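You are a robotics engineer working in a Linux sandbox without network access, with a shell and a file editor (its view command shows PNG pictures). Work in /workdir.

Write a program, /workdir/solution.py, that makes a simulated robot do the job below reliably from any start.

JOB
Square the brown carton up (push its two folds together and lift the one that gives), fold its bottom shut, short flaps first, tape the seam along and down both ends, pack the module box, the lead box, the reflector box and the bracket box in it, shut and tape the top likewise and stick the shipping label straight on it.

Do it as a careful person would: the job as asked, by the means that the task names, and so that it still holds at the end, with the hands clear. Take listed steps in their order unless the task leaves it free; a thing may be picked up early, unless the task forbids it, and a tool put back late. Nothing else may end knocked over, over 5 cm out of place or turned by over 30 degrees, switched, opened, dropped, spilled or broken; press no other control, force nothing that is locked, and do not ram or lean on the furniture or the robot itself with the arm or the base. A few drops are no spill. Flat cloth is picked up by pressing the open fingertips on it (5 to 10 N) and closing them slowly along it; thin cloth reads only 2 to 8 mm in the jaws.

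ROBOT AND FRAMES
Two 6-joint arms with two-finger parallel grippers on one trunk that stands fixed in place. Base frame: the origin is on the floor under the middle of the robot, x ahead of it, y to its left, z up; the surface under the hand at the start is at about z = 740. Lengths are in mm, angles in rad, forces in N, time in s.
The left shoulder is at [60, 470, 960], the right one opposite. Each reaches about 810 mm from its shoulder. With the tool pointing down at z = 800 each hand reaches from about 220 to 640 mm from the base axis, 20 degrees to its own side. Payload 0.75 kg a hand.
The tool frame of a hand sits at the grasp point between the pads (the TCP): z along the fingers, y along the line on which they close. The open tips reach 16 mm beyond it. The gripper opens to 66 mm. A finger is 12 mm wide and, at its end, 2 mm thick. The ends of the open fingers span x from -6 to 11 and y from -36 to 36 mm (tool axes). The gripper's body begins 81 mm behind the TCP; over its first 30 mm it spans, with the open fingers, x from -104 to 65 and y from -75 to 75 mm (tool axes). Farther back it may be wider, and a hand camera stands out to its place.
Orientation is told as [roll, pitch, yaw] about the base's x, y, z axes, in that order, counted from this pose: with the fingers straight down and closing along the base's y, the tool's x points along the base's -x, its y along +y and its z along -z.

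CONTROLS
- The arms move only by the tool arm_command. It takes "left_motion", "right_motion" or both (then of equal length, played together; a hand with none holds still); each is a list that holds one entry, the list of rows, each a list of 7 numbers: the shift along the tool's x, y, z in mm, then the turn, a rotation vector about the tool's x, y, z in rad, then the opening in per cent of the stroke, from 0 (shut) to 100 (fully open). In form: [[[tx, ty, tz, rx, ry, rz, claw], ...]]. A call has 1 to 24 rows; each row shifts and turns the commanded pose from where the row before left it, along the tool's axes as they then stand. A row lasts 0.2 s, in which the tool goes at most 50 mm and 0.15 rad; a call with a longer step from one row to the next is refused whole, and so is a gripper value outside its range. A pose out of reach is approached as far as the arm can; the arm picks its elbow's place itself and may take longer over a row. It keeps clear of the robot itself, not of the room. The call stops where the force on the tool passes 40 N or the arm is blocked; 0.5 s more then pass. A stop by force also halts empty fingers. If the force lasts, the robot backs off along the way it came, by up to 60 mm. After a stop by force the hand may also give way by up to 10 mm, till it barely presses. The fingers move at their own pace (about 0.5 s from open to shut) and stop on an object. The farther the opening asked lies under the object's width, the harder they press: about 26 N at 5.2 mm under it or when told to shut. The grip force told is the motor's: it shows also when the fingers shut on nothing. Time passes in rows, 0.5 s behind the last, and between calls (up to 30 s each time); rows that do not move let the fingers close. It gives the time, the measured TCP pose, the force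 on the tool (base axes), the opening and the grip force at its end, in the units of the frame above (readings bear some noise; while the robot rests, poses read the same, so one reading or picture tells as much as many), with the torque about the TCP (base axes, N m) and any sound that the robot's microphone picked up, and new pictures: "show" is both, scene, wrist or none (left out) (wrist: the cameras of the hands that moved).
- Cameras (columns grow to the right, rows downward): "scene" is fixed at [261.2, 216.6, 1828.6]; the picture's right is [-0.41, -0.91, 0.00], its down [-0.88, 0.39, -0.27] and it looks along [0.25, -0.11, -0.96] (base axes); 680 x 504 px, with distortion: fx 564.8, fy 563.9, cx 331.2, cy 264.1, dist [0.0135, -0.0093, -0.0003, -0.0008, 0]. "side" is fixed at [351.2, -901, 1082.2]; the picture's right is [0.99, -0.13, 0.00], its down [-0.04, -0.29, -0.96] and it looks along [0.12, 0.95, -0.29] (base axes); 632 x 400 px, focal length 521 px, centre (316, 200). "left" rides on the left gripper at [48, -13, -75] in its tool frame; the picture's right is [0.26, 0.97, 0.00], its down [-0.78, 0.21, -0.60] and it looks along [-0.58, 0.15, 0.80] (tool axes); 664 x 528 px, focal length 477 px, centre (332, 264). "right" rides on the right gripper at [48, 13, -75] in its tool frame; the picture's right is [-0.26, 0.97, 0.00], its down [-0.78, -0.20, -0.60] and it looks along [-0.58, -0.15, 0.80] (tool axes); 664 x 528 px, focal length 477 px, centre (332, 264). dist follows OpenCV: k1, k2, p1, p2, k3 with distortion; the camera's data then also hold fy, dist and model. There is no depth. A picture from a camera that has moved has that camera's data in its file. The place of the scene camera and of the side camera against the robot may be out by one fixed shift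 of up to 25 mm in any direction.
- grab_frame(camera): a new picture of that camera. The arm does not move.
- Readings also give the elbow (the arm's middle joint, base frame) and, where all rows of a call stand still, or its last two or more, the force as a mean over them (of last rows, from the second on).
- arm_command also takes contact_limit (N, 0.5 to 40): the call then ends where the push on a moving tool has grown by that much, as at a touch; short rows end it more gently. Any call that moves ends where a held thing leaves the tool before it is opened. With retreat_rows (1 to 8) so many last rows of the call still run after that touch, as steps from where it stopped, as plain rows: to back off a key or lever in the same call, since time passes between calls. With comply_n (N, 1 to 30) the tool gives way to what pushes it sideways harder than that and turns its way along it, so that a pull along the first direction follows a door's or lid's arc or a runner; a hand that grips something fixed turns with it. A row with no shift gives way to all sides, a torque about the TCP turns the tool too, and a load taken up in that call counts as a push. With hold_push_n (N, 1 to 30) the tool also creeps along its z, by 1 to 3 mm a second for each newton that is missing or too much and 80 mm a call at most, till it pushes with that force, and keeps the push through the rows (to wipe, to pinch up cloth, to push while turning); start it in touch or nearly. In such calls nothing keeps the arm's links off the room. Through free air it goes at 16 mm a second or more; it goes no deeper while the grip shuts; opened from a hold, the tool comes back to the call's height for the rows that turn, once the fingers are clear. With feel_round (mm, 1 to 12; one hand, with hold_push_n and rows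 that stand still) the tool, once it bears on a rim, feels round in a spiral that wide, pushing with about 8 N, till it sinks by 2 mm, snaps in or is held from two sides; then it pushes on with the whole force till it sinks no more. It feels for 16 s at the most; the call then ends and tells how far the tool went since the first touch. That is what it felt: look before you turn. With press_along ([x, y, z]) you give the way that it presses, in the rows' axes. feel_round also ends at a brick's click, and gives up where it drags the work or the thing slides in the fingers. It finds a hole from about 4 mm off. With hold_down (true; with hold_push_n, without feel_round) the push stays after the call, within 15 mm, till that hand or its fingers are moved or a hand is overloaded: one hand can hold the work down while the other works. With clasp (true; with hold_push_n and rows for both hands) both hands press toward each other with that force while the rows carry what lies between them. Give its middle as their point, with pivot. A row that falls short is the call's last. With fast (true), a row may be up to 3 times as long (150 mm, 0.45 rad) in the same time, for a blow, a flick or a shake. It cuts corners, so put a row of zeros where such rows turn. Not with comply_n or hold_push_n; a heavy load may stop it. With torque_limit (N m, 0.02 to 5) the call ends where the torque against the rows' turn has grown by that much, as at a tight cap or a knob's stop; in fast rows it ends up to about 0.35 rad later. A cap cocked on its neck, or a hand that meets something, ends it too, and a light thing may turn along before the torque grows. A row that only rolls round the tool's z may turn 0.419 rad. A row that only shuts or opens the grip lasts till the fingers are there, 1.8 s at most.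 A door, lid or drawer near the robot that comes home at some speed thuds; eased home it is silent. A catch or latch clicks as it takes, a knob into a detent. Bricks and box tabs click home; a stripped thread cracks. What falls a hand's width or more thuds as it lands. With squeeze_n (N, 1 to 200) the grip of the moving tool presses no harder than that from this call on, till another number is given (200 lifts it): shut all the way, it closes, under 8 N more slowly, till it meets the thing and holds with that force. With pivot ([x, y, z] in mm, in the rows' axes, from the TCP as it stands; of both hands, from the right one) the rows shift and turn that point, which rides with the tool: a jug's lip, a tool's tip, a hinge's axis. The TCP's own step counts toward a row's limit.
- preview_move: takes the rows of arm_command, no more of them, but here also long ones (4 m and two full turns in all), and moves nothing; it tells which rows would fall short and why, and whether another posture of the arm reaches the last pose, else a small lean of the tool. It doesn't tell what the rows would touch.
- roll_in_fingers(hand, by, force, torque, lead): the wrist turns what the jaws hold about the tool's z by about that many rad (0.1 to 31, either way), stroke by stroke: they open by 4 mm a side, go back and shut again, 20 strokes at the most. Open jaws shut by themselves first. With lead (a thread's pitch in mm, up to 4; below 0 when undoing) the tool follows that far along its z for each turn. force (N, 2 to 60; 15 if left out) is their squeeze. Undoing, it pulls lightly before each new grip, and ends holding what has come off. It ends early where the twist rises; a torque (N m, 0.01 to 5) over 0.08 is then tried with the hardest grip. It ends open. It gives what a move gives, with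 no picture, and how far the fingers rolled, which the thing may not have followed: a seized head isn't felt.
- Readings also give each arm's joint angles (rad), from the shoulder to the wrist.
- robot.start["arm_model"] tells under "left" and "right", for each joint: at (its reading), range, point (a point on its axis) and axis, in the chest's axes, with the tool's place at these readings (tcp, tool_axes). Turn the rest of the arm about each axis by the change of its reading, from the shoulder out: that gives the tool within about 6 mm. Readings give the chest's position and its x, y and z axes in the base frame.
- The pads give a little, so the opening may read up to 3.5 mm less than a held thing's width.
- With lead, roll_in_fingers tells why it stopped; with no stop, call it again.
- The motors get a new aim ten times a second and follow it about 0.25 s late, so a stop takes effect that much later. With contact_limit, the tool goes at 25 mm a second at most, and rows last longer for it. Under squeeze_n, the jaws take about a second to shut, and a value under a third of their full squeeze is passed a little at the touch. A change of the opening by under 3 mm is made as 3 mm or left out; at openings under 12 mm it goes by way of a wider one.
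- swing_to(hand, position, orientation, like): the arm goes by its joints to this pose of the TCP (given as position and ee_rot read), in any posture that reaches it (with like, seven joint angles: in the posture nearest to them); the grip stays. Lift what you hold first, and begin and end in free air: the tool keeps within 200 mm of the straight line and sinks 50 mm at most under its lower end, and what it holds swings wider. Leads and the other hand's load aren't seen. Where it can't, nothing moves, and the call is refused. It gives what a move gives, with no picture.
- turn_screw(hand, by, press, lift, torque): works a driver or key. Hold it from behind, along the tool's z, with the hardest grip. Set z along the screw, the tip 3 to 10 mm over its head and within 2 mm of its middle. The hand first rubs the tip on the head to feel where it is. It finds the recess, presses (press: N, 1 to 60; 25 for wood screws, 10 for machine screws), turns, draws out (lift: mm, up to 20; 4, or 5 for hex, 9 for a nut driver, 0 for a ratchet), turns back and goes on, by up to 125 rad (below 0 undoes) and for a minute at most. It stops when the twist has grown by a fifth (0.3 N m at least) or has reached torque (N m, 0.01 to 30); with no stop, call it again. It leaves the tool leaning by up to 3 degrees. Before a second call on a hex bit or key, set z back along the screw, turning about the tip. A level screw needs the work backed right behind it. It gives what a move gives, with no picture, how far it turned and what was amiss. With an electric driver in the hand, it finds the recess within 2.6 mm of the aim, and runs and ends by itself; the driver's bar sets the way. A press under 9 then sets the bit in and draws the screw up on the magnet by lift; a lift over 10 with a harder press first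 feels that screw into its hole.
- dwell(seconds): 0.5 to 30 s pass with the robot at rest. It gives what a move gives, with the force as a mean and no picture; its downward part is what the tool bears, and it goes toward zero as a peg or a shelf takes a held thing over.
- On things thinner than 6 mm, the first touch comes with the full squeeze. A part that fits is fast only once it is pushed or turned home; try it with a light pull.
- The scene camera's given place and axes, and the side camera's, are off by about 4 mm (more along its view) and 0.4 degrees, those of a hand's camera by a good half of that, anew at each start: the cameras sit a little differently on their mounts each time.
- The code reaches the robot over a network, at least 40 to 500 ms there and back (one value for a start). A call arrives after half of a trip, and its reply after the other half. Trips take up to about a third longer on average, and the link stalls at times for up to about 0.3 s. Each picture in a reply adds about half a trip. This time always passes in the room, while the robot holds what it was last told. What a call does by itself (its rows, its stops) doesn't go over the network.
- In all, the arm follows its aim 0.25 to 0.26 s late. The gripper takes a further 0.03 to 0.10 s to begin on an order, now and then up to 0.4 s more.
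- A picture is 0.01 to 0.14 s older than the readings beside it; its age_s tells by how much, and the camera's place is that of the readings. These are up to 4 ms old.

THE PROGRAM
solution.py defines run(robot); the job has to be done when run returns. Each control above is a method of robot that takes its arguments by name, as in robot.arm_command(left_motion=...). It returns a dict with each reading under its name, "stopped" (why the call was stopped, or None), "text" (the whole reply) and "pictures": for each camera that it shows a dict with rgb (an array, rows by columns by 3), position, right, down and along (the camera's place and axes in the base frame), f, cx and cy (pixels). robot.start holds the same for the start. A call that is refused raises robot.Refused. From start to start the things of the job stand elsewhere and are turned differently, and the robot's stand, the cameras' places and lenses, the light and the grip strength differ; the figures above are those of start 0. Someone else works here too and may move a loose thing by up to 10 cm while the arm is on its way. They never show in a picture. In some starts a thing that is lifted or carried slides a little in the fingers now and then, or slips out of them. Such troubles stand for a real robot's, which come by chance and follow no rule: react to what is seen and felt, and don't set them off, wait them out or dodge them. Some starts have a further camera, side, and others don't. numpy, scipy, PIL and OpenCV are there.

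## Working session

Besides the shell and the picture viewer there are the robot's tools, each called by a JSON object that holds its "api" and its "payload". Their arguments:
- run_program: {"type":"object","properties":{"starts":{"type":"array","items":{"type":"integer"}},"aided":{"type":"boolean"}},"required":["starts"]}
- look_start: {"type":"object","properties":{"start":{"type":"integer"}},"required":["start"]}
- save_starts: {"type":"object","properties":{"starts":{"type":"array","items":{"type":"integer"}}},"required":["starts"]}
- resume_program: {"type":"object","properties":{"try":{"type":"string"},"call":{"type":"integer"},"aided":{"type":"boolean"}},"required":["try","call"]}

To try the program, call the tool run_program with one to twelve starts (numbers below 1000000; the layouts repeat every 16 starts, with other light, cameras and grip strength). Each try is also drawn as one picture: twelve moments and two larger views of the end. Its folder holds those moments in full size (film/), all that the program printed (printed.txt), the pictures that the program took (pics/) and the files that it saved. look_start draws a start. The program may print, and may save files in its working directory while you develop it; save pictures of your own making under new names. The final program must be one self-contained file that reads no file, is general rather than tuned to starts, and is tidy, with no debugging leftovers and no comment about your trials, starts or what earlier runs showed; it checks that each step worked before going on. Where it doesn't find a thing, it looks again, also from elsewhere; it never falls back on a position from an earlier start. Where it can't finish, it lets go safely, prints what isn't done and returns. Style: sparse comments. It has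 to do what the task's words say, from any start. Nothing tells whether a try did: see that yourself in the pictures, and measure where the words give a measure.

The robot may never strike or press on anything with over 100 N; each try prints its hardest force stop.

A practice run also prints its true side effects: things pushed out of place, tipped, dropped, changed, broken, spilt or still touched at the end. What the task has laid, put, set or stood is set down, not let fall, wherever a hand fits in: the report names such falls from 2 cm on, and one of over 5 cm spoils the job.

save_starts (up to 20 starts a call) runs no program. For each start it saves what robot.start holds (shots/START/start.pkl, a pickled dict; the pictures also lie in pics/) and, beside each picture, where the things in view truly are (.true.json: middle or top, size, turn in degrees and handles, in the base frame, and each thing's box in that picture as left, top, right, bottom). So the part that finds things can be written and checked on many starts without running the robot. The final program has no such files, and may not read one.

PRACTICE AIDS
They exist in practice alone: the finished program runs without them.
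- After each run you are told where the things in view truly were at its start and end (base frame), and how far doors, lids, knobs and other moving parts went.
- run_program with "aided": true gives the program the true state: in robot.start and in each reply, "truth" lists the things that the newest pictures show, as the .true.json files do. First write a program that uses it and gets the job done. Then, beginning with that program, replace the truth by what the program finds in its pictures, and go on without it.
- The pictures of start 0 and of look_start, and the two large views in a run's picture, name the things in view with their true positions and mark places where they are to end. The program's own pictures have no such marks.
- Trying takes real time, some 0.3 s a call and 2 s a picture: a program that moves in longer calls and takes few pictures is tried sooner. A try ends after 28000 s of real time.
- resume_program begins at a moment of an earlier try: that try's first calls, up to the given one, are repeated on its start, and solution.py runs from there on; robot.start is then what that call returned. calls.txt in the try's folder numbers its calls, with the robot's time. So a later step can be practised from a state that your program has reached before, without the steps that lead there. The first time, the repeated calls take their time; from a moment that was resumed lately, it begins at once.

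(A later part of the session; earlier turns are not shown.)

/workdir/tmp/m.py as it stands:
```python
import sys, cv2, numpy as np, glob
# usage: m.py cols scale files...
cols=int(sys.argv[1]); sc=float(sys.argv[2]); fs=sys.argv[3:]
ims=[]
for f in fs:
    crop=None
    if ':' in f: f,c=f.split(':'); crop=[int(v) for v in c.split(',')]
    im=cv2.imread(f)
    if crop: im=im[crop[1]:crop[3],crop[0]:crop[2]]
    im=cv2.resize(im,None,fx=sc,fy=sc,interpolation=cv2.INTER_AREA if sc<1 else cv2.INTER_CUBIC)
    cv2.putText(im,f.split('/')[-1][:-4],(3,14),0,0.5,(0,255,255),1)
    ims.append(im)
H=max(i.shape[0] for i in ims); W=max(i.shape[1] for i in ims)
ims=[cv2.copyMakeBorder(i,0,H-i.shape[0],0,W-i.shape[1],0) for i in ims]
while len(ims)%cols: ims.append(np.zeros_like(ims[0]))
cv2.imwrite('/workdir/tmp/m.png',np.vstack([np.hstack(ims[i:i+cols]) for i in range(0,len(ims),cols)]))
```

```bash
cd /workdir; cat src/h_tape.py; cat tmp/x1.py tmp/x3.py
```

```text
# ---------------------------------------------------------------- taping

GUN_HOLD = pose((-39, -18, -3), stance(0, 0, 180))
GUN_POINTS = np.vstack([solid.corners() for solid in gun_solids(pose())])
END = LENGTH / 2 + CARD_THICK


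def stretch(*keys):
    """Rows from key to key; each key ends with the number of rows that lead to it."""
    return [keys[0][:-1]] + [row for a, b in zip(keys, keys[1:]) for row in np.linspace(a[:-1], b[:-1], b[-1] + 1)[1:]]


# The roller's track: along the seam, over the carton's top, the gun's pitch, the hand's lead, and the push along and down.
# On an end wall the gun pries the fingers apart, so the hand turns on by the lead to press the roller.
FIRST_HALF = stretch((END + 36, 30, 100, 0, 0, 0, 0), (END + 30, -48, 128, 0, 0, 0, 7), (END + 14, -48, 130, 0, 0, 0, 3),
                     (END + 12, -48, 130, 5, 3.5, 0, 3), (END + 12, -48, 130, 22, 5.5, 0, 5), (END + 12, -14, 130, 22, 5.5, 0, 6))
OVER_THE_EDGE = stretch((END + 12, -14, 130, 22, 5.5, 0, 0), (END + 12, -14, 130, 4, 3, 0, 5), (END + 15, -12, 128, 0, 0, 0, 3),
                        (END + 12, 22, 105, 0, 0, 0, 7), (END - 6, 24, 96, 0, 0, 0, 4), (END - 10, 11, 94, 0, 0, 10, 4),
                        (0, 11, 88, 0, 0, 10, 17))
SECOND_HALF = stretch((-5, 11, 86, 0, 0, 10, 0), (-60, 11, 66, 0, 0, 10, 9), (-END + 4, 11, 56, -4, 0, 9, 8),
                      (-END + 2, 14, 56, 0, 0, 0, 3), (-END - 24, 12, 30, 0, 0, 0, 7), (-END - 22, -14, 20, 0, 0, 0, 5),
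                      (-END - 14, -14, 20, 0, 0, 0, 2), (-END - 12, -14, 20, -5, -3.5, 0, 3), (-END - 12, -14, 20, -22, -5.5, 0, 5),
                      (-END - 12, -46, 29, -22, -5.5, 0, 6))
CUT = stretch((-END - 12, -46, 29, -22, -5.5, 0, 0), (-END - 12, -46, 29, -4, -3, 0, 5), (-END - 22, -46, 34, 0, 0, 0, 3),
              (-END - 45, -48, 62, 0, 0, 0, 6), (-END - 105, -55, 85, 0, 0, 0, 9))


def gun_axes(azimuth, pitch):
    return rot_z(rad(azimuth)) @ rot_x(np.pi / 2) @ rot_z(-rad(pitch))


def gun_at(carton, s, z, pitch, lead=0.0):
    """The gun's pose with its roller at s along the seam and z over the shut flaps, turned on about the grip by the lead."""
    grip = GUN_HOLD[:3, 3]
    return carton.top() @ pose((s, 0, z), gun_axes(0, pitch)) @ pose(grip - ROLLER, rot_z(-rad(lead))) @ pose(-grip)


def track_of(carton, hold):
    return [gun_at(carton, *step[:4]) @ hold for step in (FIRST_HALF + OVER_THE_EDGE + SECOND_HALF + CUT)[::5] + CUT[-1:]]


def outreach(arm, poses):
    """How far out from the shoulder the wrist gets; far out, the shoulder cannot lift the gun."""
    return max(np.linalg.norm((apply(T, (0, 0, -HAND)) - arm.shoulder)[:2]) for T in poses)


def plan_track(job, carton, hold):
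    arm, poses = job.rig.right, track_of(carton, hold)
    points = np.vstack([BODY, apply(inv(hold), GUN_POINTS)])
    cost, _, posture = rate(arm, [(0, poses, None)], points, job.solids("tape gun") + [PLATE], 25)
    reach = outreach(arm, poses)
    check(reach < 530, "the seam is too far for the tape gun")
    return cost + max(0.0, reach - 490) / 20, posture


def raising(lying, azimuth, slide):
    """The gun's way from lying to hanging nose down. While it is flat, the table bears its nose, which slides back."""
    nose = ROLLER - GUN_LEVEL * EZ
    first = lying @ pose(nose)
    last, way = pose(first[:3, 3] - slide * lying[:3, 0], gun_axes(azimuth, 70)), []
    for t in np.linspace(0, 1, 33):
        T = blend(first, last, t) @ pose(-nose)
        lift = TABLE - apply(T, GUN_POINTS)[:, 2].min() - 2 * min(1, 10 * t) + 500 * max(0, t - 0.8)
        way.append(shifted(T, lift * EZ))
    return way


def plan_gun(job, carton, lying):
    options = []
    for turn in (-20, 0, -40, 20):
        for slide in (70, 130, 190):
            way = [T @ GUN_HOLD for T in raising(lying, np.degrees(heading(lying)) + turn, slide)]
            cost = abs(turn + 20) / 60 + slide / 400 + max(0.0, outreach(job.rig.right, way[8:]) - 440) / 40
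            options.append((cost, [shifted(way[0], 80 * EZ)] + way[::4], way))
    points = np.vstack([BODY, finger_points(50), apply(inv(GUN_HOLD), GUN_POINTS)])
    return rate(job.rig.right, options, points, job.solids("tape gun") + [carton.bulk()], 20)


def straddle(carton, R, fold, out=0.0):
    """Open fingertips on both long flaps, one on each side of the seam, and their opening."""
    _, y, z = apply(inv(carton.place) @ carton.flap(0, fold), (-CARD_THICK / 2, 0, 56))
    return carton.place @ tip_at((-75, 0, z + out + 6 * abs(R[2, 0])), R), 2 * y


def plan_straddle(job, carton):
    axes = [(abs(tilt - 35) / 20 + roll / 900, stance(0, tilt, roll)) for tilt in (35, 25, 45) for roll in (0, 180)]
    options = [(cost, [straddle(carton, R, *key)[0] for key in ((50, 45), (90, 0))], R) for cost, R in axes]
    return rate(job.rig.left, options, OPEN_HAND, job.solids())


def plan_steady(job, carton):
    """The left fingertips on the flap beside the seam, out of the gun's way."""
    options = []
    for azimuth in (-90, -75, -60):
        for s in (0, -30):
            poses = [carton.place @ touch(vec(s, 58, carton.level + CARD_THICK / 2), EZ, stance(azimuth, 40, 180), out)
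                     for out in (50, 0)]
            options.append(((90 + azimuth) / 60 - s / 100, poses, poses[1]))
    return rate(job.rig.left, options, SHUT_HAND, job.solids())


def taping_cost(job, carton):
    """How hard it is to fold the long flaps and tape the carton at this place."""
    carton = carton.facing_away()
    shut = carton.but(short=90.0, long=50.0)
    check(-50 < azimuth_of(carton.place[:3, 0]) < -14, "the seam lies askew for the tape gun")
    cost = plan_track(job, shut, GUN_HOLD)[0] + plan_straddle(job, shut)[0] + plan_steady(job, shut)[0]
    plan_gun(job, shut, job.places["tape gun"])
    plan_flaps(job, carton, LONG, 91.0)
    return cost


def take_gun(job):
    rig, arm, lying = job.rig, job.rig.right, job.places["tape gun"]
    if job.gun_home is None or (apart(job.gun_home, lying)[0] > 40 and "tape gun" not in job.fallen):
        job.gun_home = lying
    _, way, posture = plan_gun(job, job.carton, lying)
    way_home = plan_gun(job, job.carton, job.gun_home)[1]
    job.go(arm, posture, 50)
    job.glance()
    rig.move(arm, way[0], step=12)
    rig.settle(arm)
    if not 17 < rig.grip(arm, 0) < 26:
        rig.grip(arm, 50)
        rig.move(arm, shifted(way[0], 80 * EZ))
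        raise Failed("the fingers have not met the gun's handle")
    hold = inv(pose((4.5, -2, 1.5), rot_y(rad(1.5)))) @ GUN_HOLD
    job.take_up(arm, "tape gun", hold)
    job.way_back[arm] = [T @ inv(hold) for T in way_home], 50
    rig.play({arm: way})
    job.check_grip(arm)


def sight_roller(job):
    """Sees with the left camera where the roller hangs, and corrects the hold for the gun's twist."""
    rig, arm = job.rig, job.rig.right
    rig.settle(arm, within=3)
    job.check_grip(arm)
    hold, view = job.held[arm][1], rig.look(rig.left)
    gun = arm.place() @ inv(hold)
    facing = pose(apply(gun, ROLLER), np.column_stack([EZ, gun[:3, 2], np.cross(EZ, gun[:3, 2])]))
    tape = view.flatten(facing, np.arange(-62.0, 51), np.arange(-106.0, 107), np.float32(view.tinted(12, 48, 0.5)))
    shape = np.full((33, 73), -0.4, np.float32)
    shape[:10], shape[10:, 12:-12] = -1.2, 1
    score = cv2.matchTemplate(tape, shape, cv2.TM_CCORR) / (shape > 0).sum()
    up, aside = np.unravel_index(score.argmax(), score.shape) - vec(40, 70)
    print("  roller", up, aside, score.max().round(2))
    twist = pose(GUN_HOLD[:3, 3], rot_y(-aside / (ROLLER - GUN_HOLD[:3, 3])[0])) @ pose(-GUN_HOLD[:3, 3])
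    if score.max() > 0.55:
        job.take_up(arm, "tape gun", inv(twist) @ hold)
    check(score.max() > 0.55 and abs(up) < 18 and apart(job.held[arm][1], GUN_HOLD)[1] < rad(12), "the gun has slid in the fingers")


def roll_along(job, steps):
    arm, carton = job.rig.right, job.carton
    hold = job.held[arm][1]
    job.rig.play({arm: [gun_at(carton, *step[:4]) @ hold for step in steps]},
                 loads={arm: [[(carton.place[:3, :3] @ (inward, 0, down), apply(inv(hold), ROLLER))]
                              for *_, inward, down in steps]})


def lift_off(rig, arm):
    arm.load = []
    rig.move(arm, arm.goal() @ pose((0, 0, -15)), step=5)
    rig.move(arm, arm.goal() @ pose((0, 0, -40)))


def press_flaps(job):
    """Holds both long flaps down with the left fingertips."""
    rig, arm, carton = job.rig, job.rig.left, job.carton
    _, R, posture = plan_straddle(job, carton)
    job.go(arm, posture, STROKE)
    job.glance()
    steps = [(50, out) for out in (32, 20, 10, 0)] + [(fold, 0) for fold in (*range(53, 91, 3), 90, 90)]
    poses, openings = zip(*(straddle(carton, R, *step) for step in steps))
    rig.play({arm: poses}, {arm: openings}, {arm: [[(np.interp(fold, [53, 90], [0, 14]) * EZ, TIP)] for fold, _ in steps]})
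    arm.load = [(14 * EZ, TIP)]
    check(abs(arm.miss()[2]) < 7, "the long flaps do not lie down")
    job.carton = carton.but(long=90.0)


def start_strip(job):
    """Rolls the tape up the far end and half way along the seam; it is heard to come off the roll."""
    rig, arm = job.rig, job.rig.right
    job.go(arm, plan_track(job, job.carton, job.held[arm][1])[1])
    for _ in range(3):
        sight_roller(job)
        rig.heard = ""
        roll_along(job, FIRST_HALF + OVER_THE_EDGE)
        if "rip" in rig.heard:
            return
        rig.move(arm, *(gun_at(job.carton, *step) @ job.held[arm][1] for step in ((0, 45, 90), FIRST_HALF[0][:3])), step=15)
    raise Failed("the tape does not take on the carton")


def steady_carton(job):
    """Shifts the left hand from the seam to the flap beside it."""
    rig, arm = job.rig, job.rig.left
    lift_off(rig, arm)
    _, steady, posture = plan_steady(job, job.carton)
    job.go(arm, posture, 0)
    rig.move(arm, shifted(steady, 8 * EZ), step=12)
    rig.move(arm, steady, step=3)
    arm.load = [(14 * EZ, TIP)]
    rig.play({arm: [steady] * 2})


def lay_tape(job):
    """One strip up the far end, along the seam and down the near end, while the left hand holds the carton."""
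    rig = job.rig
    left, right = rig.arms
    press_flaps(job)
    try:
        start_strip(job)
        steady_carton(job)
        roll_along(job, SECOND_HALF + CUT)
    finally:
        if right in job.held:
            s, _, z = apply(inv(job.carton.top()) @ right.place() @ inv(job.held[right][1]), ROLLER)
            out = np.copysign(max(abs(s), (END + 50) * (z < 0)), s)
            rig.move(right, *(gun_at(job.carton, out, up, 85) @ job.held[right][1] for up in (z + 5, max(z + 95, 45))), step=15)
        lift_off(rig, left)
        job.carton.long = 50.0


def tape_on(view, frame, lengths):
    """For each length along the frame's x, whether tape lies there: it is more saturated than the card or, in glare, redder."""
    found = []
    for image, times in ((view.colours()[1], 1.22), (view.rgb[..., 0] - view.rgb[..., 1], 1.35)):
        strip, beside = (np.median(view.flatten(frame, lengths, ys, image), axis=1)
                         for ys in (np.arange(-9.0, 10, 2), np.r_[-58:-43:2.0, 44:59:2.0]))
        found.append(strip > times * np.median(beside))
    return found[0] | found[1]


def seam_taped(job):
    """The share of the upper seam that has tape on it."""
    return tape_on(job.rig.look(), job.carton.top(), np.arange(-102.0, 103, 3)).mean()


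def tape_holds(job):
    """Looks at the seam and at both ends."""
    rig, top = job.rig, job.carton.facing_away().top()
    if seam_taped(job) < 0.9:
        return False
    for arm, end in ((rig.left, top @ pose(R=rot_z(np.pi))), (rig.right, top)):
        down = end @ pose((END, 0, 0), rot_y(np.pi / 2))
        inward = azimuth_of(-end[:3, 0])
        directions = [(inward - turn, tilt) for turn in (40, 20, 55, 0, -25) for tilt in (55, 42, 68)]
        if tape_on(job.peek(arm, apply(down, (30, 0, 0)), directions, 230), down, np.arange(8.0, 33, 2)).mean() < 0.9:
            return False
    return True


def tape_seam(job):
    rig = job.rig
    if rig.right in job.held:
        job.put_back(rig.right)
    job.survey(*(job.carton.but(long=fold) for fold in (50.0, 90.0)), free=("long",), wanted=["tape gun"])
    if job.carton.long < 41:
        fold_long_flaps(job)
        job.survey(free=("long",))
    job.carton = job.carton.facing_away()
    take_gun(job)
    lay_tape(job)
    job.put_back(rig.right)
    job.survey(*(job.carton.but(long=fold) for fold in (50.0, 90.0)), free=("long",))
    check(tape_holds(job), "the tape does not run along the seam and down both ends")
    job.carton.long = 90.0
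def gun_true():
    """The gun's true pose: from the truth's middle and handle, and the hand's closing line."""
    t = RIG.robot.truth.get('red tape gun')
    if not (t and t.get('handles')): return None
    P = RIG.right.place(); c = vec(*t['centre']); d = unit(c - t['handles'][0])
    y = -P[:3, 1] * np.sign(GUN_HOLD[1, 1]) * -1
    z = unit(np.cross(d, y)); y = np.cross(z, d)
    return pose(c, np.column_stack([d, y, z]) @ rot_z(-rad(10.3)))
def in_hand(tag, *cams):
    snap(*(cams or ('side',))); G = gun_true()
    if G is None: snap('scene'); G = gun_true()
    if G is None: return print(tag, 'no truth')
    D = GUN_HOLD @ inv(RIG.right.place()) @ G
    print(f'  {tag} [{RIG.robot.n}] twist {np.degrees(np.arctan2(-D[2, 0], D[0, 0])):.1f} pry {np.degrees(np.arctan2(D[1, 0], D[0, 0])):.1f} grip moved', apply(D, GUN_HOLD[:3, 3]) - GUN_HOLD[:3, 3], 'down', (-G[2, :3] * 100).round(), 'q', np.degrees(RIG.right.q).round())
    return G
def where(job, tag):
    snap('scene'); G = gun_true()
    if G is None: snap('side'); G = gun_true()
    if G is None: return print(tag, 'no truth')
    D = GUN_HOLD @ inv(RIG.right.place()) @ G; top = job.carton.top()
    t = RIG.robot.truth; C, _ = true_carton()
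    if C is not None: job.true_top = pose((*C[:2, 3], top[2, 3]), top[:3, :3])
    L = inv(getattr(job, 'true_top', top)); hold = job.held[RIG.right][1]
    print(f'  {tag} [{RIG.robot.n}] pry {np.degrees(np.arctan2(D[1, 0], D[0, 0])):.1f} true roller', apply(L @ G, ROLLER).round(), 'by readings', apply(L @ RIG.right.place() @ inv(hold), ROLLER).round(), 'w', RIG.right.width, 'F', RIG.robot.last['right_contact_force'], RIG.heard[-20:]); RIG.heard = ''
def stepwise(job, steps, n):
    for k in range(0, len(steps), n):
        roll_along(job, steps[k:k + n]); where(job, str(vec(*steps[k:k + n][-1]).round()))

def probe(job):
    rig = job.rig; left, right = rig.arms
    job.survey(job.carton.but(long=50.0), free=('long',)); job.carton = job.carton.facing_away()
    take_gun(job); press_flaps(job)
    job.go(right, plan_track(job, job.carton, job.held[right][1])[1]); sight_roller(job)
    roll_along(job, FIRST_HALF[:13]); stepwise(job, FIRST_HALF[13:], 6); stepwise(job, OVER_THE_EDGE, 24)
    steady_carton(job); roll_along(job, SECOND_HALF[:10]); stepwise(job, SECOND_HALF[10:18], 8); roll_along(job, SECOND_HALF[18:37])
    stepwise(job, SECOND_HALF[37:], 6); stepwise(job, CUT, 12); snap('side')
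```

{"api": "resume_program", "payload": {"try": "078_start2", "call": 223, "aided": true}}

```text
start 2: the program ran to its end; ended at 776 s after 64 calls; force stops 0; side effects: wp carton back bottom is still touched; wp gun is still touched; picture: runs/089_start2/film.png
truly, at the start (base frame, mm): brown carton middle [434.0, 128.0, 742.0], turned -108.0 degrees; module box middle [379.0, 539.0, 758.0], turned 88.0 degrees; brown carton inside top [391.0, 142.0, 818.0], turned -108.0 degrees; lead box middle [351.0, 355.0, 755.0], turned -70.0 degrees; reflector box middle [652.0, 462.0, 751.0], turned 18.0 degrees; bracket box middle [300.0, -324.0, 756.0], turned 22.0 degrees; shipping label middle [594.0, 327.0, 815.0], turned -119.0 degrees; brown carton back bottom flap middle [304.0, 12.0, 751.0], turned to 0.0 degrees (shut 90.0, open 0.0); brown carton right bottom flap middle [297.0, -23.0, 744.0], turned to -0.0 degrees (shut 90.0, open 0.0); brown carton back wall middle [388.0, -15.0, 751.0], turned to 178.0 degrees (shut 90.0, open 0.0); brown carton front bottom flap middle [349.0, 155.0, 742.0], turned to 0.0 degrees (shut 90.0, open 0.0); brown carton left bottom flap middle [364.0, 187.0, 748.0], turned to 0.0 degrees (shut 90.0, open 0.0); brown carton back top flap middle [473.0, -42.0, 751.0], turned to 0.0 degrees (shut 90.0, open 0.0); brown carton left wall middle [445.0, 162.0, 748.0], turned to 2.0 degrees (shut 90.0, open 0.0); brown carton front top flap middle [519.0, 101.0, 742.0], turned to 0.0 degrees (shut 90.0, open 0.0); brown carton left top flap middle [525.0, 136.0, 748.0], turned to 0.0 degrees (shut 90.0, open 0.0)
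truly, at the end (base frame, mm): brown carton middle [338.0, -80.0, 866.0], turned -30.0 degrees; module box middle [379.0, 539.0, 758.0], turned 88.0 degrees; brown carton inside top [376.0, -14.0, 911.0], turned -30.0 degrees; lead box middle [351.0, 355.0, 755.0], turned -70.0 degrees; reflector box middle [652.0, 462.0, 751.0], turned 18.0 degrees; bracket box middle [300.0, -324.0, 756.0], turned 22.0 degrees; shipping label middle [594.0, 327.0, 815.0], turned -119.0 degrees; brown carton back bottom flap middle [401.0, 17.0, 917.0], turned to 90.3 degrees (shut 90.0, open 0.0); brown carton back wall middle [420.0, 50.0, 866.0], turned to 92.2 degrees (shut 90.0, open 0.0); red tape gun middle [228.0, 82.0, 997.0], turned 33.0 degrees; brown carton right bottom flap middle [443.0, -51.0, 913.0], turned to 90.0 degrees (shut 90.0, open 0.0); brown carton left bottom flap middle [315.0, 21.0, 913.0], turned to 90.0 degrees (shut 90.0, open 0.0); brown carton front bottom flap middle [357.0, -47.0, 917.0], turned to 90.3 degrees (shut 90.0, open 0.0); brown carton right wall middle [476.0, -71.0, 866.0], turned to 87.8 degrees (shut 90.0, open 0.0); brown carton left wall middle [282.0, 41.0, 866.0], turned to 87.8 degrees (shut 90.0, open 0.0); brown carton back top flap middle [420.0, 50.0, 778.0], turned to -1.0 degrees (shut 90.0, open 0.0)
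truly, parts that move: brown carton back bottom flap turns from 90 (shut) to 0 (open) degrees: 0 at the start, 0 to 90.4 on the way, 90.3 at the end; brown carton right bottom flap turns from 90 (shut) to 0 (open) degrees: -0 at the start, -0 to 90.4 on the way, 90 at the end; brown carton back wall turns from 90 (shut) to 0 (open) degrees: 178 at the start, 91.9 to 178 on the way, 92.2 at the end; brown carton front bottom flap turns from 90 (shut) to 0 (open) degrees: 0 at the start, 0 to 90.4 on the way, 90.3 at the end; brown carton left bottom flap turns from 90 (shut) to 0 (open) degrees: 0 at the start, 0 to 90.4 on the way, 90 at the end; brown carton back top flap turns from 90 (shut) to 0 (open) degrees: 0 at the start, -1 to 0.2 on the way, -1 at the end; brown carton left wall turns from 90 (shut) to 0 (open) degrees: 2 at the start, 2 to 88.1 on the way, 87.8 at the end; brown carton front top flap turns from 90 (shut) to 0 (open) degrees: 0 at the start, 0 to 0 on the way, 0 at the end
  survey [230] [385. -16.] az -31 177 th 90 short 88 long 69 | true [([338.0, -79.0, 866.0], -30.0, 90)]
  glance [235] | true [379. -14. 866.] az -30 axis [   0    0 -100] th 88 bb=53 fb=53 lb=88 rb=88
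  glance [247] | true [379. -14. 866.] az -30 axis [   0    0 -100] th 88 bb=53 fb=53 lb=88 rb=88
  roller 3.0 -1.0 0.76
   #256 arm_command: heard: rip
   #257 arm_command: heard: rip
  [125. -48. 130.  22.   6.   0.] [258] pry 18.8 true roller [127.   3. -48.] by readings [100.   1.   7.] w 27.0 F [-4.9, -5.3, -2.3] heard: ripheard: rip
   #259 arm_command: heard: rip
  [125. -14. 130.  22.   6.   0.] [260] pry 18.9 true roller [126.   1. -23.] by readings [100.  -1.  33.] w 27.0 F [4.0, -2.7, -10.0] heard: rip
   #261 arm_command: heard: rip
  [103.  11.  94.   0.   0.  10.] [262] pry 0.6 true roller [112.  11.  10.] by readings [113.   0.  17.] w 21.9 F [11.1, 3.9, 7.5] heard: rip
   #263 arm_command: heard: rip, rip
  [ 0. 11. 88.  0.  0. 10.] [264] pry -0.6 true roller [ 4. -4. 11.] by readings [ 8. -1. 13.] w 22.0 F [6.4, 6.0, 6.2] heard: rip, rip
   #275 arm_command: heard: rip
   #276 arm_command: heard: rip, rip
  [-109.   11.   56.   -4.    0.    9.] [277] pry 5.7 true roller [-77.  -9.  12.] by readings [-91.  -3.   3.] w 23.0 F [-0.4, -8.7, -0.1] : ripheard: rip, rip
   #279 arm_command: heard: snap, rip
  [-125.  -14.   20.  -22.   -6.    0.] [280] pry -20.4 true roller [-125.   -1.  -20.] by readings [-98.   1.  41.] w 28.1 F [-3.5, -2.5, -1.9] heard: snap, rip
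   #281 arm_command: heard: rip
  [-125.  -46.   29.  -22.   -6.    0.] [282] pry -21.2 true roller [-125.    3.  -49.] by readings [-90.   3.  11.] w 28.1 F [-5.5, 13.6, -7.4] heard: rip
  [-147.  -47.   48.    0.    0.    0.] [284] pry -15.0 true roller [-184.    5.  -73.] by readings [-140.    3.  -50.] w 26.2 F [0.3, 11.5, -8.2] 
   #285 arm_command: heard: snap
  [-218.  -55.   85.    0.    0.    0.] [286] pry -4.0 true roller [-226.   10.  -65.] by readings [-211.    1.  -60.] w 22.6 F [1.2, 10.0, -6.8] heard: snap
```

```bash
cd /workdir; cat src/a_core.py src/b_room.py
```

```text
"""Squares up, tapes, packs, shuts and labels the shipping carton with two soft arms."""
import cv2
import numpy as np
from scipy.ndimage import gaussian_filter1d, map_coordinates
from scipy.optimize import least_squares
from scipy.spatial.transform import Rotation

TABLE = 740.0
EX, EY, EZ = np.eye(3)
DOWN = np.diag([-1.0, 1.0, -1.0])
rad = np.radians


class Failed(Exception):
    """A step could not be done."""


def check(condition, trouble):
    if not condition:
        raise Failed(trouble)


# ---------------------------------------------------------------- geometry

def vec(*values):
    return np.array(values, float)


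def unit(v):
    return np.asarray(v, float) / np.linalg.norm(v)


def wrap(angle, period=2 * np.pi):
    return (angle + period / 2) % period - period / 2


def rot_x(a):
    c, s = np.cos(a), np.sin(a)
    return np.array([[1, 0, 0], [0, c, -s], [0, s, c]])


def rot_y(a):
    c, s = np.cos(a), np.sin(a)
    return np.array([[c, 0, s], [0, 1, 0], [-s, 0, c]])


def rot_z(a):
    c, s = np.cos(a), np.sin(a)
    return np.array([[c, -s, 0], [s, c, 0], [0, 0, 1]])


def from_rotvec(v):
    return cv2.Rodrigues(np.array(v, float))[0]


def to_rotvec(R):
    return Rotation.from_matrix(R).as_rotvec()


def pose(p=(0, 0, 0), R=np.eye(3)):
    T = np.eye(4)
    T[:3, :3], T[:3, 3] = R, p
    return T


def inv(T):
    return pose(-T[:3, :3].T @ T[:3, 3], T[:3, :3].T)


def apply(T, points):
    return np.asarray(points, float) @ T[:3, :3].T + T[:3, 3]


def shifted(T, d):
    return pose(T[:3, 3] + d, T[:3, :3])


def nudged(T, x):
    """T moved by x[:3] and turned about its own origin by x[3:], both in base axes."""
    return pose(T[:3, 3] + x[:3], from_rotvec(x[3:6]) @ T[:3, :3])


def planar(x, y, yaw, z=TABLE):
    return pose((x, y, z), rot_z(yaw))


def heading(T):
    return np.arctan2(T[1, 0], T[0, 0])


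def azimuth_of(direction):
    return np.degrees(np.arctan2(direction[1], direction[0]))


def blend(A, B, t):
    turn = to_rotvec(A[:3, :3].T @ B[:3, :3])
    return pose(A[:3, 3] + t * (B[:3, 3] - A[:3, 3]), A[:3, :3] @ from_rotvec(t * turn))


def apart(A, B):
    return np.linalg.norm(A[:3, 3] - B[:3, 3]), np.linalg.norm(to_rotvec(A[:3, :3].T @ B[:3, :3]))


def tool_axes(along, across):
    """Tool orientation with the fingers along `along`, closing as near along `across` as can be."""
    z = unit(along)
    x = unit(np.cross(across, z))
    return np.column_stack([x, np.cross(z, x), z])


def line(A, B, step=20.0, turn=0.09):
    """Poses from A (left out) to B."""
    d, a = apart(A, B)
    n = max(1, int(np.ceil(max(d / step, a / turn))))
    return [blend(A, B, (k + 1) / n) for k in range(n)]


def through(poses, step=20.0, turn=0.09):
    return [T for A, B in zip(poses, poses[1:]) for T in line(A, B, step, turn)]


# ---------------------------------------------------------------- arms

UPPER, FORE, HAND, CRANK = 305.9, 300.0, 199.7, 0.1974
LOW = vec(-3.054, -1.815, 0.035, -3.054, -1.832, -3.054)
HIGH = vec(3.054, 1.221, 3.106, 3.054, 2.199, 3.054)
STROKE = 66.0
TIP = vec(3, 0, 16)
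# mass (kg) of upper arm, forearm, wrist and hand
MASSES = (0.8, 0.85, 0.15, 0.75)
# joint stiffness in N m per rad
STIFFNESS = vec(155, 210, 300, 80, 120, 30)


def margin(q):
    return min((q - LOW).min(), (HIGH - q).min())


class Arm:
    """Kinematics of one arm, its calibration, and what it was last told."""

    def __init__(self, name, start):
        self.name = name
        self.side = 1 if name == "left" else -1
        model = start["arm_model"][name]
        self.shoulder = vec(*model["point"][1]) + start["chest position"]
        self.calibrate(np.zeros(18))
        self.read(start)
        self.q = np.delete(model["at"], 2)
        self.aim, self.way, self.trim = self.q.copy(), np.zeros(6), np.zeros(6)
        self.told = self.forward(self.q)
        self.claw = 100.0
        self.load = []
        self.carried = np.zeros((0, 3))
        self.mount = inv(self.told) @ camera_pose(start["pictures"][name])

    def calibrate(self, x):
        """x: joint zeros, shift and turn of the arm's foot, shift and turn of its camera."""
        self.zero = x[:6]
        self.foot = pose(self.shoulder + x[6:9], from_rotvec(x[9:12])) @ pose(-self.shoulder)
        self.lens = pose(x[12:15], from_rotvec(x[15:18]))

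    def read(self, reply):
        self.q = np.delete(reply[self.name + "_joint angles"], 2)
        R = Rotation.from_euler("xyz", reply[self.name + "_ee_rot"]).as_matrix() @ DOWN
        for q in self.backward(pose(reply[self.name + "_position"], R)):
            if np.abs(wrap(q - self.q)).max() < 0.05:
                self.q = self.q + wrap(q - self.q)
        self.width = reply[self.name + "_gripper_width"]

    def links(self, q):
        """Joint axes, elbow, wrist and tool orientation of the nominal arm."""
        m = -self.side
        A = rot_z(m * q[0])
        B = A @ rot_y(q[1] + q[2])
        C = B @ rot_z(m * q[3])
        R = C @ rot_y(q[4]) @ rot_z(m * q[5])
        elbow = self.shoulder + UPPER * (A @ rot_y(q[1] + CRANK))[:, 2]
        axes = np.array([m * EZ, A[:, 1], A[:, 1], m * B[:, 2], C[:, 1], m * R[:, 2]])
        return axes, elbow, elbow + FORE * B[:, 2], R

    def forward(self, q):
        _, _, wrist, R = self.links(q)
        return pose(wrist + HAND * R[:, 2], R)

    def backward(self, T):
        m = -self.side
        d = T[:3, 3] - HAND * T[:3, 2] - self.shoulder
        c = (d @ d - UPPER ** 2 - FORE ** 2) / (2 * UPPER * FORE)
        if abs(c) > 1:
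            return []
        bend = np.arccos(c)
        lean = np.arctan2(np.hypot(d[0], d[1]), d[2]) - np.arctan2(FORE * np.sin(bend), UPPER + FORE * c)
        yaw = np.arctan2(d[1], d[0])
        M = (rot_z(yaw) @ rot_y(lean + bend)).T @ T[:3, :3]
        return [vec(m * yaw, lean - CRANK, bend + CRANK, m * np.arctan2(s * M[1, 2], s * M[0, 2]),
                    s * np.arccos(np.clip(M[2, 2], -1, 1)), m * np.arctan2(s * M[2, 1], -s * M[2, 0]))
                for s in (1, -1)]

    def place(self, q=None):
        """True pose of the tool at these joint readings."""
        return self.foot @ self.forward((self.q if q is None else q) + self.zero)

    def goal(self):
        return self.place(self.aim)

    def miss(self):
        """How far the fingertips rest from their aim."""
        return apply(self.place(), TIP) - apply(self.goal(), TIP)

    def postures(self, T):
        return [q - self.zero for q in self.backward(inv(self.foot) @ T)]

    def solve(self, T, near):
        """The joint readings for a true pose that go on from `near`; None if out of reach."""
        found = [near + wrap(q - near) for q in self.postures(T)]
        return min(found, key=lambda q: np.abs(q - near).sum()) if found else None

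    def torque(self, q, force, point, first=5):
        """Joint torques (N m) from a force at a point carried by joint `first`."""
        axes, elbow, wrist, _ = self.links(q)
        centres = np.array([self.shoulder, self.shoulder, elbow, wrist, wrist, wrist])
        t = (axes * np.cross(point - centres, force)).sum(1) / 1000
        t[first + 1:] = 0
        return t

    def lag(self, q, way):
        """How far each joint rests from its command, by gravity and by friction against `way`."""
        _, elbow, wrist, R = self.links(q)
        centres = (0.3 * self.shoulder + 0.7 * elbow, 0.4 * elbow + 0.6 * wrist,
                   wrist + 40 * R[:, 2], wrist + R @ (-12, 0, 100))
        t = sum(self.torque(q, -9.81 * m * EZ, c, j) for m, c, j in zip(MASSES, centres, (1, 2, 4, 5)))
        sag = vec(0, 0.23 + 0.145 * t[1], 0.25, 0.57 * t[3], 0.47 * t[4], 0)
        return rad(sag - way * vec(0.19, 0.51 + 0.078 * t[1], 0.52, 0.2, 0.25, 0.22))

    def command_for(self, q, load=()):
        """Takes q as the next aim and gives the angles to tell; a load is (force, point in the tool)."""
        self.way = np.clip(self.way + (q - self.aim) / rad(0.07), -1, 1)
        self.aim = q
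        T = self.forward(q)
        bend = sum(self.torque(q, f, apply(T, p)) for f, p in (*self.load, *load)) / STIFFNESS
        told = q - self.lag(q, self.way) - bend + self.trim
        return np.clip(told, LOW + vec(0, 0, CRANK + 0.03, 0, 0, 0), HIGH)


def camera_pose(picture):
    return pose(picture["position"], Rotation.from_matrix(
        np.column_stack([picture["right"], picture["down"], picture["along"]])).as_matrix())


class Rig:
    """Moves the arms along true poses and takes calibrated pictures."""

    def __init__(self, robot):
        self.robot = robot
        self.left, self.right = Arm("left", robot.start), Arm("right", robot.start)
        self.arms = (self.left, self.right)
        self.scene_error = np.zeros(6)
        self.white = {}
        self.heard = ""

    def call(self, name, **arguments):
        reply = getattr(self.robot, name)(**arguments)
        self.heard += " ".join(row for row in reply["text"].splitlines() if row.startswith("heard"))
        if "left_position" in reply:
            for arm in self.arms:
                arm.read(reply)
        return reply

    def other(self, arm):
        return self.right if arm is self.left else self.left

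    def swing(self, arm, q):
        """A move through free air to these joint readings; False if the robot refuses it."""
        before = arm.aim, arm.way, arm.trim
        arm.trim = np.zeros(6)
        told = arm.command_for(q)
        T = arm.forward(told)
        try:
            reply = self.call("swing_to", hand=arm.name, position=T[:3, 3].tolist(),
                              orientation=Rotation.from_matrix(T[:3, :3] @ DOWN).as_euler("xyz").tolist(),
                              like=np.insert(told, 2, 0).tolist())
        except self.robot.Refused:
            arm.aim, arm.way, arm.trim = before
            return False
        arm.told = T
        if reply["stopped"]:
            self.resume(arm)
            raise Failed(reply["stopped"])
        return True

    def resume(self, arm):
        """After a stop, the command lies where the tool has got to."""
        arm.aim, arm.way, arm.trim = arm.q.copy(), np.zeros(6), np.zeros(6)
        arm.told = arm.forward(arm.q)

    def play(self, paths, openings=None, loads=None, **options):
        """Plays true poses, a row each, on one arm or both. openings and loads go by arm and row."""
        n = max(len(path) for path in paths.values())
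        told = {}
        for arm, path in paths.items():
            qs = [arm.aim]
            for T in list(path) + [path[-1]] * (n - len(path)):
                q = arm.solve(T, qs[-1])
                if q is None or margin(q) < -0.03:
                    raise Failed(f"the {arm.name} hand cannot reach {T[:3, 3].round()}")
                qs.append(q)
            told[arm] = qs[1:]
        for arm, qs in told.items():
            extra = (loads or {}).get(arm, [()] * n)
            told[arm] = [arm.forward(arm.command_for(q, e)) for q, e in zip(qs, extra)]
        rows = {arm: [] for arm in paths}
        for k in range(n):
            steps = [apart(arm.told, told[arm][k]) for arm in paths]
            parts = max(1, int(np.ceil(max(max(d / 48, a / 0.145) for d, a in steps))))
            for arm in paths:
                begin = arm.told
                if openings:
                    arm.claw = float(min(100, 100 * openings[arm][k] / STROKE))
                for j in range(parts):
                    T = blend(begin, told[arm][k], (j + 1) / parts)
                    D = inv(arm.told) @ T
                    rows[arm].append([*D[:3, 3].tolist(), *to_rotvec(D[:3, :3]).tolist(), arm.claw])
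                    arm.told = T
        total = len(next(iter(rows.values())))
        size = int(np.ceil(total / np.ceil(total / 24)))
        for k in range(0, total, size):
            reply = self.call("arm_command", **{arm.name + "_motion": [r[k:k + size]] for arm, r in rows.items()},
                              **options)
            if reply["stopped"]:
                for arm in paths:
                    self.resume(arm)
                raise Failed(reply["stopped"])

    def move(self, arm, *poses, step=25.0, turn=0.1):
        self.play({arm: through([arm.goal(), *poses], step, turn)})

    def wait(self, seconds):
        for _ in range(int(np.ceil(seconds / 30))):
            self.call("dwell", seconds=min(seconds, 30))

    def grip(self, arm, opening, **options):
        """Opens or shuts the fingers to so many mm and gives the width they come to."""
        arm.claw = float(np.clip(100 * opening / STROKE, 0, 100))
        self.call("arm_command", **{arm.name + "_motion": [[[0, 0, 0, 0, 0, 0, arm.claw]] * 3]}, **options)
        return arm.width

    def settle(self, *arms, within=1.5, rounds=3):
        """Trims the commands till the free arms rest on their aims."""
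        for _ in range(rounds):
            off = [arm for arm in arms if apart(arm.place(), arm.goal())[0] > within]
            if not off:
                break
            for arm in off:
                error = arm.aim - arm.q
                arm.trim = arm.trim + np.clip(error, -0.06, 0.06) * np.abs(arm.way)
                arm.way = np.where(np.abs(error) > rad(0.04), np.sign(error), arm.way)
            self.play({arm: [arm.goal()] for arm in off})

    def look(self, arm=None):
        """A picture from an arm's camera or, with no arm, from the scene camera."""
        name = arm.name if arm else "scene"
        picture = self.call("grab_frame", camera=name)["pictures"][name]
        view = View(picture, self.white.get(name), arm)
        if arm:
            view.q = arm.solve(arm.foot @ view.T @ inv(arm.mount), arm.q)
            view.q = arm.q if view.q is None else view.q + arm.zero
            view.T = arm.place(view.q) @ arm.lens @ arm.mount
        else:
            view.T = nudged(view.T, self.scene_error)
        return view


# ---------------------------------------------------------------- room to move

RING = np.array([(np.cos(a), np.sin(a)) for a in rad(np.arange(7.5, 360, 15))])


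def beyond(a, b):
    """The signed distance from a corner, given the distances from its two sides."""
    return np.where((a > 0) & (b > 0), np.sqrt(a * a + b * b), np.maximum(a, b))


class Solid:
    """A box about the origin of T, its upright edges rounded off by `radius`."""

    def __init__(self, T, size, radius=0.0):
        self.T, self.size, self.radius = T, vec(*size), radius

    def corners(self):
        ring = RING if self.radius else RING[3::6]
        ring = np.sign(ring) * (self.size[:2] / 2 - self.radius) + self.radius * ring
        return apply(self.T, [(x, y, z * self.size[2] / 2) for z in (-1, 1) for x, y in ring])

    def points(self, spacing=22):
        return apply(self.T, block(*[(-half, half) for half in self.size / 2], spacing))


def distances(solids, points):
    """For each point, its signed distance from the nearest solid."""
    T, half = np.array([s.T for s in solids], np.float32), np.array([s.size / 2 for s in solids], np.float32)
    radius = np.array([[s.radius] for s in solids], np.float32)
    local = T[:, :3, :3].transpose(0, 2, 1) @ (np.float32(points).reshape(-1, 3).T - T[:, :3, 3:])
    x, y, z = (np.abs(local) - half[..., None]).transpose(1, 0, 2)
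    return beyond(beyond(x + radius, y + radius) - radius, z).min(0)


def block(xs, ys, zs, spacing=22):
    axes = [np.linspace(a, b, 2 + int(abs(b - a) / spacing)) for a, b in (xs, ys, zs)]
    return np.stack(np.meshgrid(*axes), -1).reshape(-1, 3)


BODY = np.vstack([block((-21, 21), (-76, 76), (-98, -75)), block((24, 64), (-24, 24), (-92, -73)),
                  block((-108, -40), (-22, 22), (-136, -99)), block((-38, 30), (-25, 25), (-215, -110), 35)])
PLATE = Solid(pose((-20, 0, 808)), (400, 1300, 50))
TOP = Solid(pose((600, 0, TABLE - 50)), (1000, 3000, 100))


def finger_points(opening, spared=0.0):
    """Points on both fingers, leaving out the last `spared` mm."""
    points = []
    for back in np.linspace(spared, 66, 6):
        t = back / 66
        for x in (-3 - 23 * t, 3, 9 + 18 * t):
            for y in (opening / 2 + 8 * t, opening / 2 + 2.5 + 27 * t):
                points += [(x, y, 16 - back), (x, -y, 16 - back)]
    return np.array(points)


OPEN_HAND, SHUT_HAND = (np.vstack([BODY, finger_points(opening)]) for opening in (STROKE, 0))


def room(poses, points, solids):
    """The least distance between the solids and these points of a tool at these poses."""
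    return float(distances(solids, np.vstack([apply(T, points) for T in poses])).min())


def tip_at(point, R, tip=TIP):
    """The tool pose that has this tip at this point."""
    return pose(vec(*point) - R @ tip, R)


def posture_for(arm, poses, near=None):
    """The posture at the first pose from which the arm passes through them all with most to spare."""
    best = (-1.0, None)
    for first in arm.postures(poses[0]):
        q, spare = first, 1.0
        for T in poses:
            last, q = q, arm.solve(T, q)
            if q is None:
                spare = -1.0
                break
            spare = min(spare, margin(q), 0.6 * (q[2] - 0.33), 0.7 - np.abs(q - last).max(),
                        0.1 + abs(q[4]))
        if near is not None:
            spare -= 0.01 * np.abs(first - near).sum()
        if spare > best[0]:
            best = (spare, first)
    return best


def lean(azimuth, tilt):
    """A direction `tilt` degrees off straight down, toward `azimuth` degrees."""
    a, t = rad(azimuth), rad(tilt)
    return vec(np.sin(t) * np.cos(a), np.sin(t) * np.sin(a), -np.cos(t))


def stance(azimuth, tilt, roll=0.0):
    """Tool axes for a leaning hand; with no roll its fingers lie side by side, the camera underneath."""
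    return tool_axes(lean(azimuth, tilt), vec(-np.sin(rad(azimuth)), np.cos(rad(azimuth)), 0)) @ rot_z(rad(roll))


def touch(point, normal, R, out=0.0):
    """The pose in which shut fingertips meet a face at this point."""
    return tip_at(point + normal * (out + np.abs(normal @ R)[:2] @ (6, 2.25)), R)


def rate(arm, options, points, solids, enough=20.0, moving=()):
    """Of (cost, poses, tag) options, the one that the arm passes best: its whole cost, tag and first posture."""
    ranked = []
    for cost, poses, tag in options:
        if np.linalg.norm(np.array(poses)[:, :3] @ (0, 0, -HAND, 1) - arm.shoulder, axis=1).max() > UPPER + FORE + 10:
            continue
        clear = min(room(poses, points, solids), room(poses, OPEN_HAND, [PLATE]),
                    *(room([T], points, there) for T, there in zip(poses, moving)))
        if clear > 4:
            ranked.append((cost + 2 * max(0.0, 1 - clear / enough) ** 2, poses, tag))
    best = None
    for cost, poses, tag in sorted(ranked, key=lambda option: option[0]):
        if best and cost > best[0]:
            break
        spare, q = posture_for(arm, poses[:1] + through(poses, 20, 0.15), arm.aim)
        cost += 3 * max(0.0, 1 - spare / 0.25) ** 2
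        if spare > -0.02 and (best is None or cost < best[0]):
            best = (cost, tag, q)
    check(best, f"the {arm.name} hand finds no way to get there")
    return best


def choose(*arguments):
    return rate(*arguments)[1:]


def cheapest(plan, candidates, tried=30):
    """Of (least cost, candidate) pairs, the result of the plan that costs least; plan gives (cost, result)."""
    best, trouble = None, Failed("there is no room")
    for least, candidate in sorted(candidates, key=lambda pair: pair[0])[:tried]:
        if best and least > best[0] - 0.2:
            break
        try:
            cost, result = plan(candidate)
        except Failed as why:
            trouble = why
            continue
        if best is None or least + cost < best[0]:
            best = (least + cost, result)
    if best is None:
        raise trouble
    return best[1]


def hand_solids(T, opening):
    return [Solid(T @ pose((3, 0, 2)), (26, opening + 20, 28)), Solid(T @ pose((0, 0, -42)), (54, opening + 56, 64)),
            Solid(T @ pose((0, 0, -86)), (44, 154, 26)), Solid(T @ pose((44, 0, -83)), (44, 50, 24)),
            Solid(T @ pose((-50, 0, -117)), (122, 48, 42)), Solid(T @ pose((0, 0, -165)), (70, 70, 110), 20)]


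def arm_solids(arm):
    _, elbow, wrist, _ = arm.links(arm.aim)
    fore = pose((elbow + wrist) / 2, tool_axes(wrist - elbow, vec(0.3, 1, 0.1)))
    upper = pose((elbow + arm.shoulder) / 2, tool_axes(elbow - arm.shoulder, vec(0.3, 1, 0.1)))
    return [Solid(fore, (70, 70, FORE + 50), 30), Solid(upper, (80, 80, UPPER + 50), 30),
            *hand_solids(arm.goal(), arm.width)]


def clearance(arm, q, points, solids):
    """The least room that the hand, what it carries and the forearm have in this posture."""
    _, elbow, wrist, R = arm.links(q + arm.zero)
    P = np.vstack([points @ R.T + wrist + HAND * R[:, 2], np.linspace(elbow, wrist, 7)])
    least = distances(solids, apply(arm.foot, P))
    return min(least[:-7].min(), least[-7:].min() - 38)


def displaced(arm, q, shift, back=0.0):
    found = arm.solve(shifted(arm.place(q) @ pose((0, 0, -back)), shift), q)
    fits = found is not None and margin(found) > 0 and found[2] > min(0.65, q[2] - 0.02) and np.abs(found - q).max() < 1.2
    return found if fits else None


def escape(arm, q, room_at, want):
    """Postures that lead from q out of a tight place by its widest passage."""
    steps = [tuple(d) for d in block((-1, 1), (-1, 1), (0, 1), 1.1)]
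    ahead, seen = [(room_at(q), room_at(q), (0, 0, 0), [q])], {(0, 0, 0)}
    while ahead and len(seen) < 900:
        ahead.sort(key=lambda node: node[0] + 0.1 * node[1])
        least, here, cell, way = ahead.pop()
        if here >= want:
            return way
        for near in {tuple(np.add(cell, step)) for step in steps} - seen:
            seen.add(near)
            found = displaced(arm, q, 12 * vec(*near))
            there = 0 if found is None else room_at(found)
            if there > min(6, least - 2) and found is not None:
                ahead.append((min(least, there), there, near, way + [found]))
    return [q]


def route(arm, start, goal, room_at, want, tries):
    """Postures that lead from start to goal by straight joint moves with room to spare, or None."""
    def tool(q):
        return arm.forward(q)[:3, 3]

    ends = [(tool(q), min(room_at(q), want) - 4) for q in (start, goal)]

    def free(a, b):
        n = 2 + int(np.abs((b - a) * (620, 620, 500, 200, 250, 110)).sum() / 35)
        for t in sorted(np.linspace(0, 1, n), key=lambda t: abs(t - 0.5)):
            q = a + t * (b - a)
            if room_at(q) < min([want] + [least + 0.15 * np.linalg.norm(tool(q) - p) for p, least in ends]):
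                return False
        return True

    if free(start, goal):
        return [goal]
    lifts = [(60, 0), (0, 70), (120, 30), (60, 110), (200, 60), (280, 110)]
    outs, ins = ([end] + [q for q in (displaced(arm, end, up * EZ, back) for up, back in lifts) if q is not None and free(end, q)]
                 for end in (start, goal))
    pairs = sorted(((i, j) for i in range(len(outs)) for j in range(len(ins))), key=sum)
    for i, j in pairs[1:]:
        if free(outs[i], ins[j]):
            return [outs[i]] * (i > 0) + [ins[j]] * (j > 0) + [goal]
    rng = np.random.default_rng(0)
    for _ in range(tries):
        a, b = outs[rng.integers(len(outs))], ins[rng.integers(len(ins))]
        via = a + rng.uniform(0.2, 0.8, 6) * (b - a) + rng.normal(0, 0.3, 6) - vec(0, 0.3, 0, 0, 0, 0)
        if margin(via) > 0.05 and via[2] > 0.65 and free(a, via) and free(via, b):
            return [a, via, b, goal]
    return None


def glide(rig, arm, goal):
    """Goes to a posture by rows, squarely across the wrist's dead point where that lies between."""
    stops = [arm.aim, goal]
    if arm.aim[4] * goal[4] < 0:
        middle = arm.aim + (goal - arm.aim) * arm.aim[4] / (arm.aim[4] - goal[4])
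        stops[1:1] = [middle + np.copysign(0.15, q[4]) * np.eye(6)[4] for q in stops]
    rig.play({arm: [arm.place(q) for a, b in zip(stops, stops[1:])
                    for q in np.linspace(a, b, 2 + int(np.abs(b - a).max() / 0.1))[1:]]})
    if np.abs(arm.q - goal).max() > 0.4:
        rig.resume(arm)
        raise Failed(f"the {arm.name} arm has come to another posture")


def travel(rig, arm, goal, solids, level=False):
    """Takes the arm through free air to a posture, if need be with its fingers level."""
    points = np.vstack([BODY, finger_points(max(arm.width, arm.claw * STROKE / 100)), arm.carried])
    other = arm_solids(rig.other(arm))
    solids = [*solids, PLATE, TOP, *other]
    check(clearance(arm, goal, points, other) > 0, f"the other arm is in the {arm.name} arm's way")

    def room_at(q):
        return min(clearance(arm, q, points, solids), 400 * (0.36 - level * abs(arm.links(q)[3][2, 2])))

    for loose, want, tries in ((-1e3, 28, 0), (40, 28, 150), (40, 12, 250)):
        out, into = (escape(arm, q, room_at, loose) for q in (arm.aim, goal))
        way = route(arm, out[-1], into[-1], room_at, want, tries)
        if way:
            break
    check(way, f"the {arm.name} arm finds no free way")
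    if out[1:]:
        rig.play({arm: [arm.place(q) for q in out[1:]]})
    for q in way:
        first = arm.aim
        n = int(np.ceil(np.abs((q - first) * (1, 1, 1, 0.6, 0.8, 0.3)).max() / 0.7 - 1e-3))
        for k in range(1, n + 1):
            between = first + (q - first) * k / n
            if k < n and abs(between[4]) < 0.15:
                between[4] = np.copysign(0.15, between[4])
            if not rig.swing(arm, between):
                glide(rig, arm, between)
    if into[1:]:
        rig.play({arm: [arm.place(q) for q in into[-2::-1]]})
```

```bash
cd /workdir; ls runs/089_start2/pics | tail -5; python3 tmp/m.py 2 1 $(ls runs/089_start2/pics/*side.png | tail -1) $(ls runs/089_start2/pics/*scene.png | tail -1)
```

```text
332_scene.png
334_scene.json
334_scene.png
335_side.json
335_side.png
```

View /workdir/runs/089_start2/film.png

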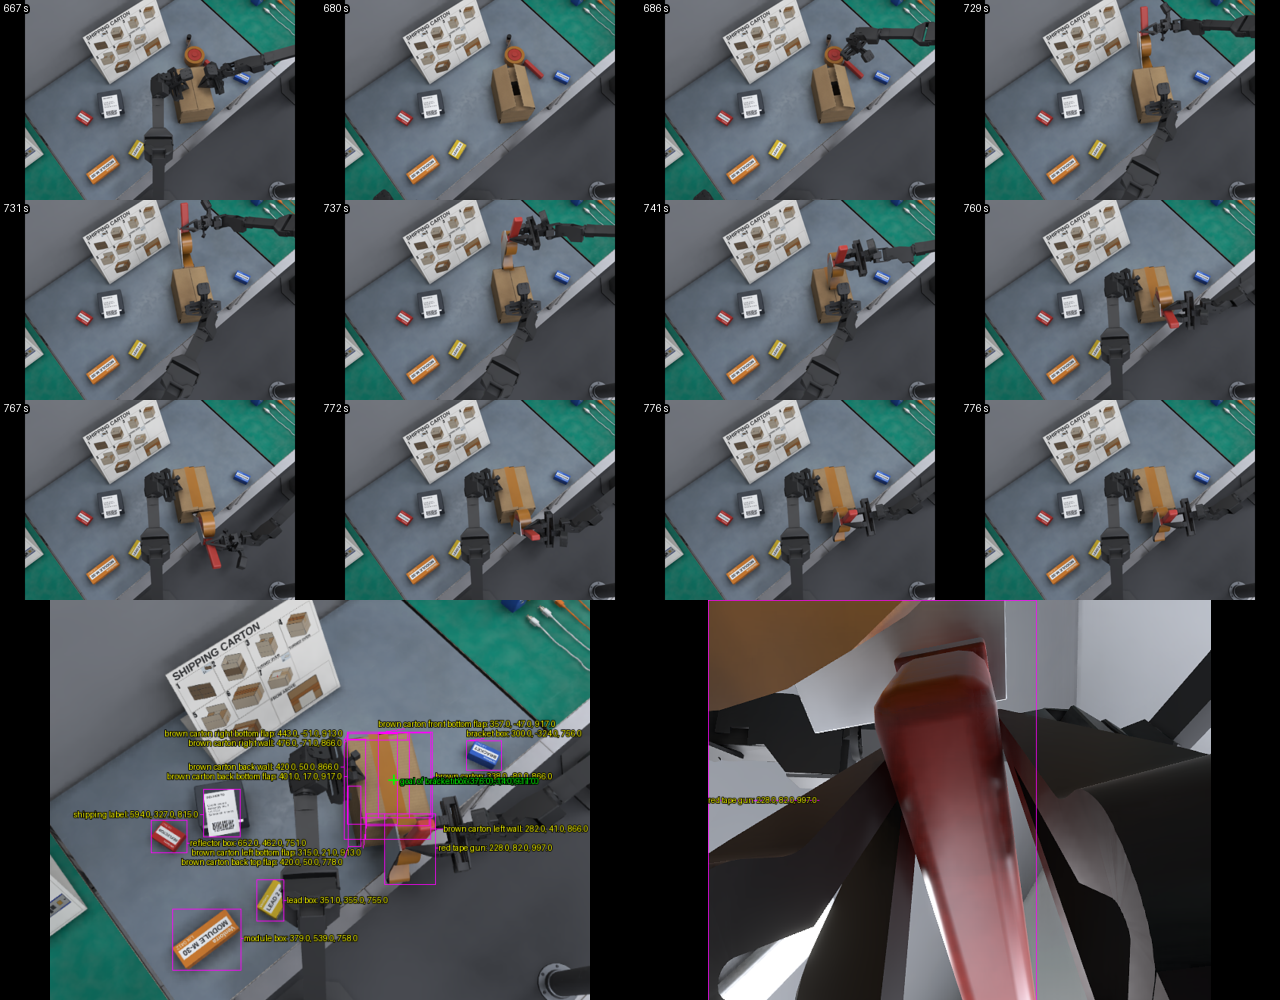

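```bash
cd /workdir; ls runs/089_start2/pics | tail -12; python3 tmp/m.py 2 2.2 runs/089_start2/pics/335_side.png:150,100,450,330 runs/089_start2/pics/334_scene.png:330,130,560,330
```

```text
325_scene.json
325_scene.png
328_scene.json
328_scene.png
330_scene.json
330_scene.png
332_scene.json
332_scene.png
334_scene.json
334_scene.png
335_side.json
335_side.png
```

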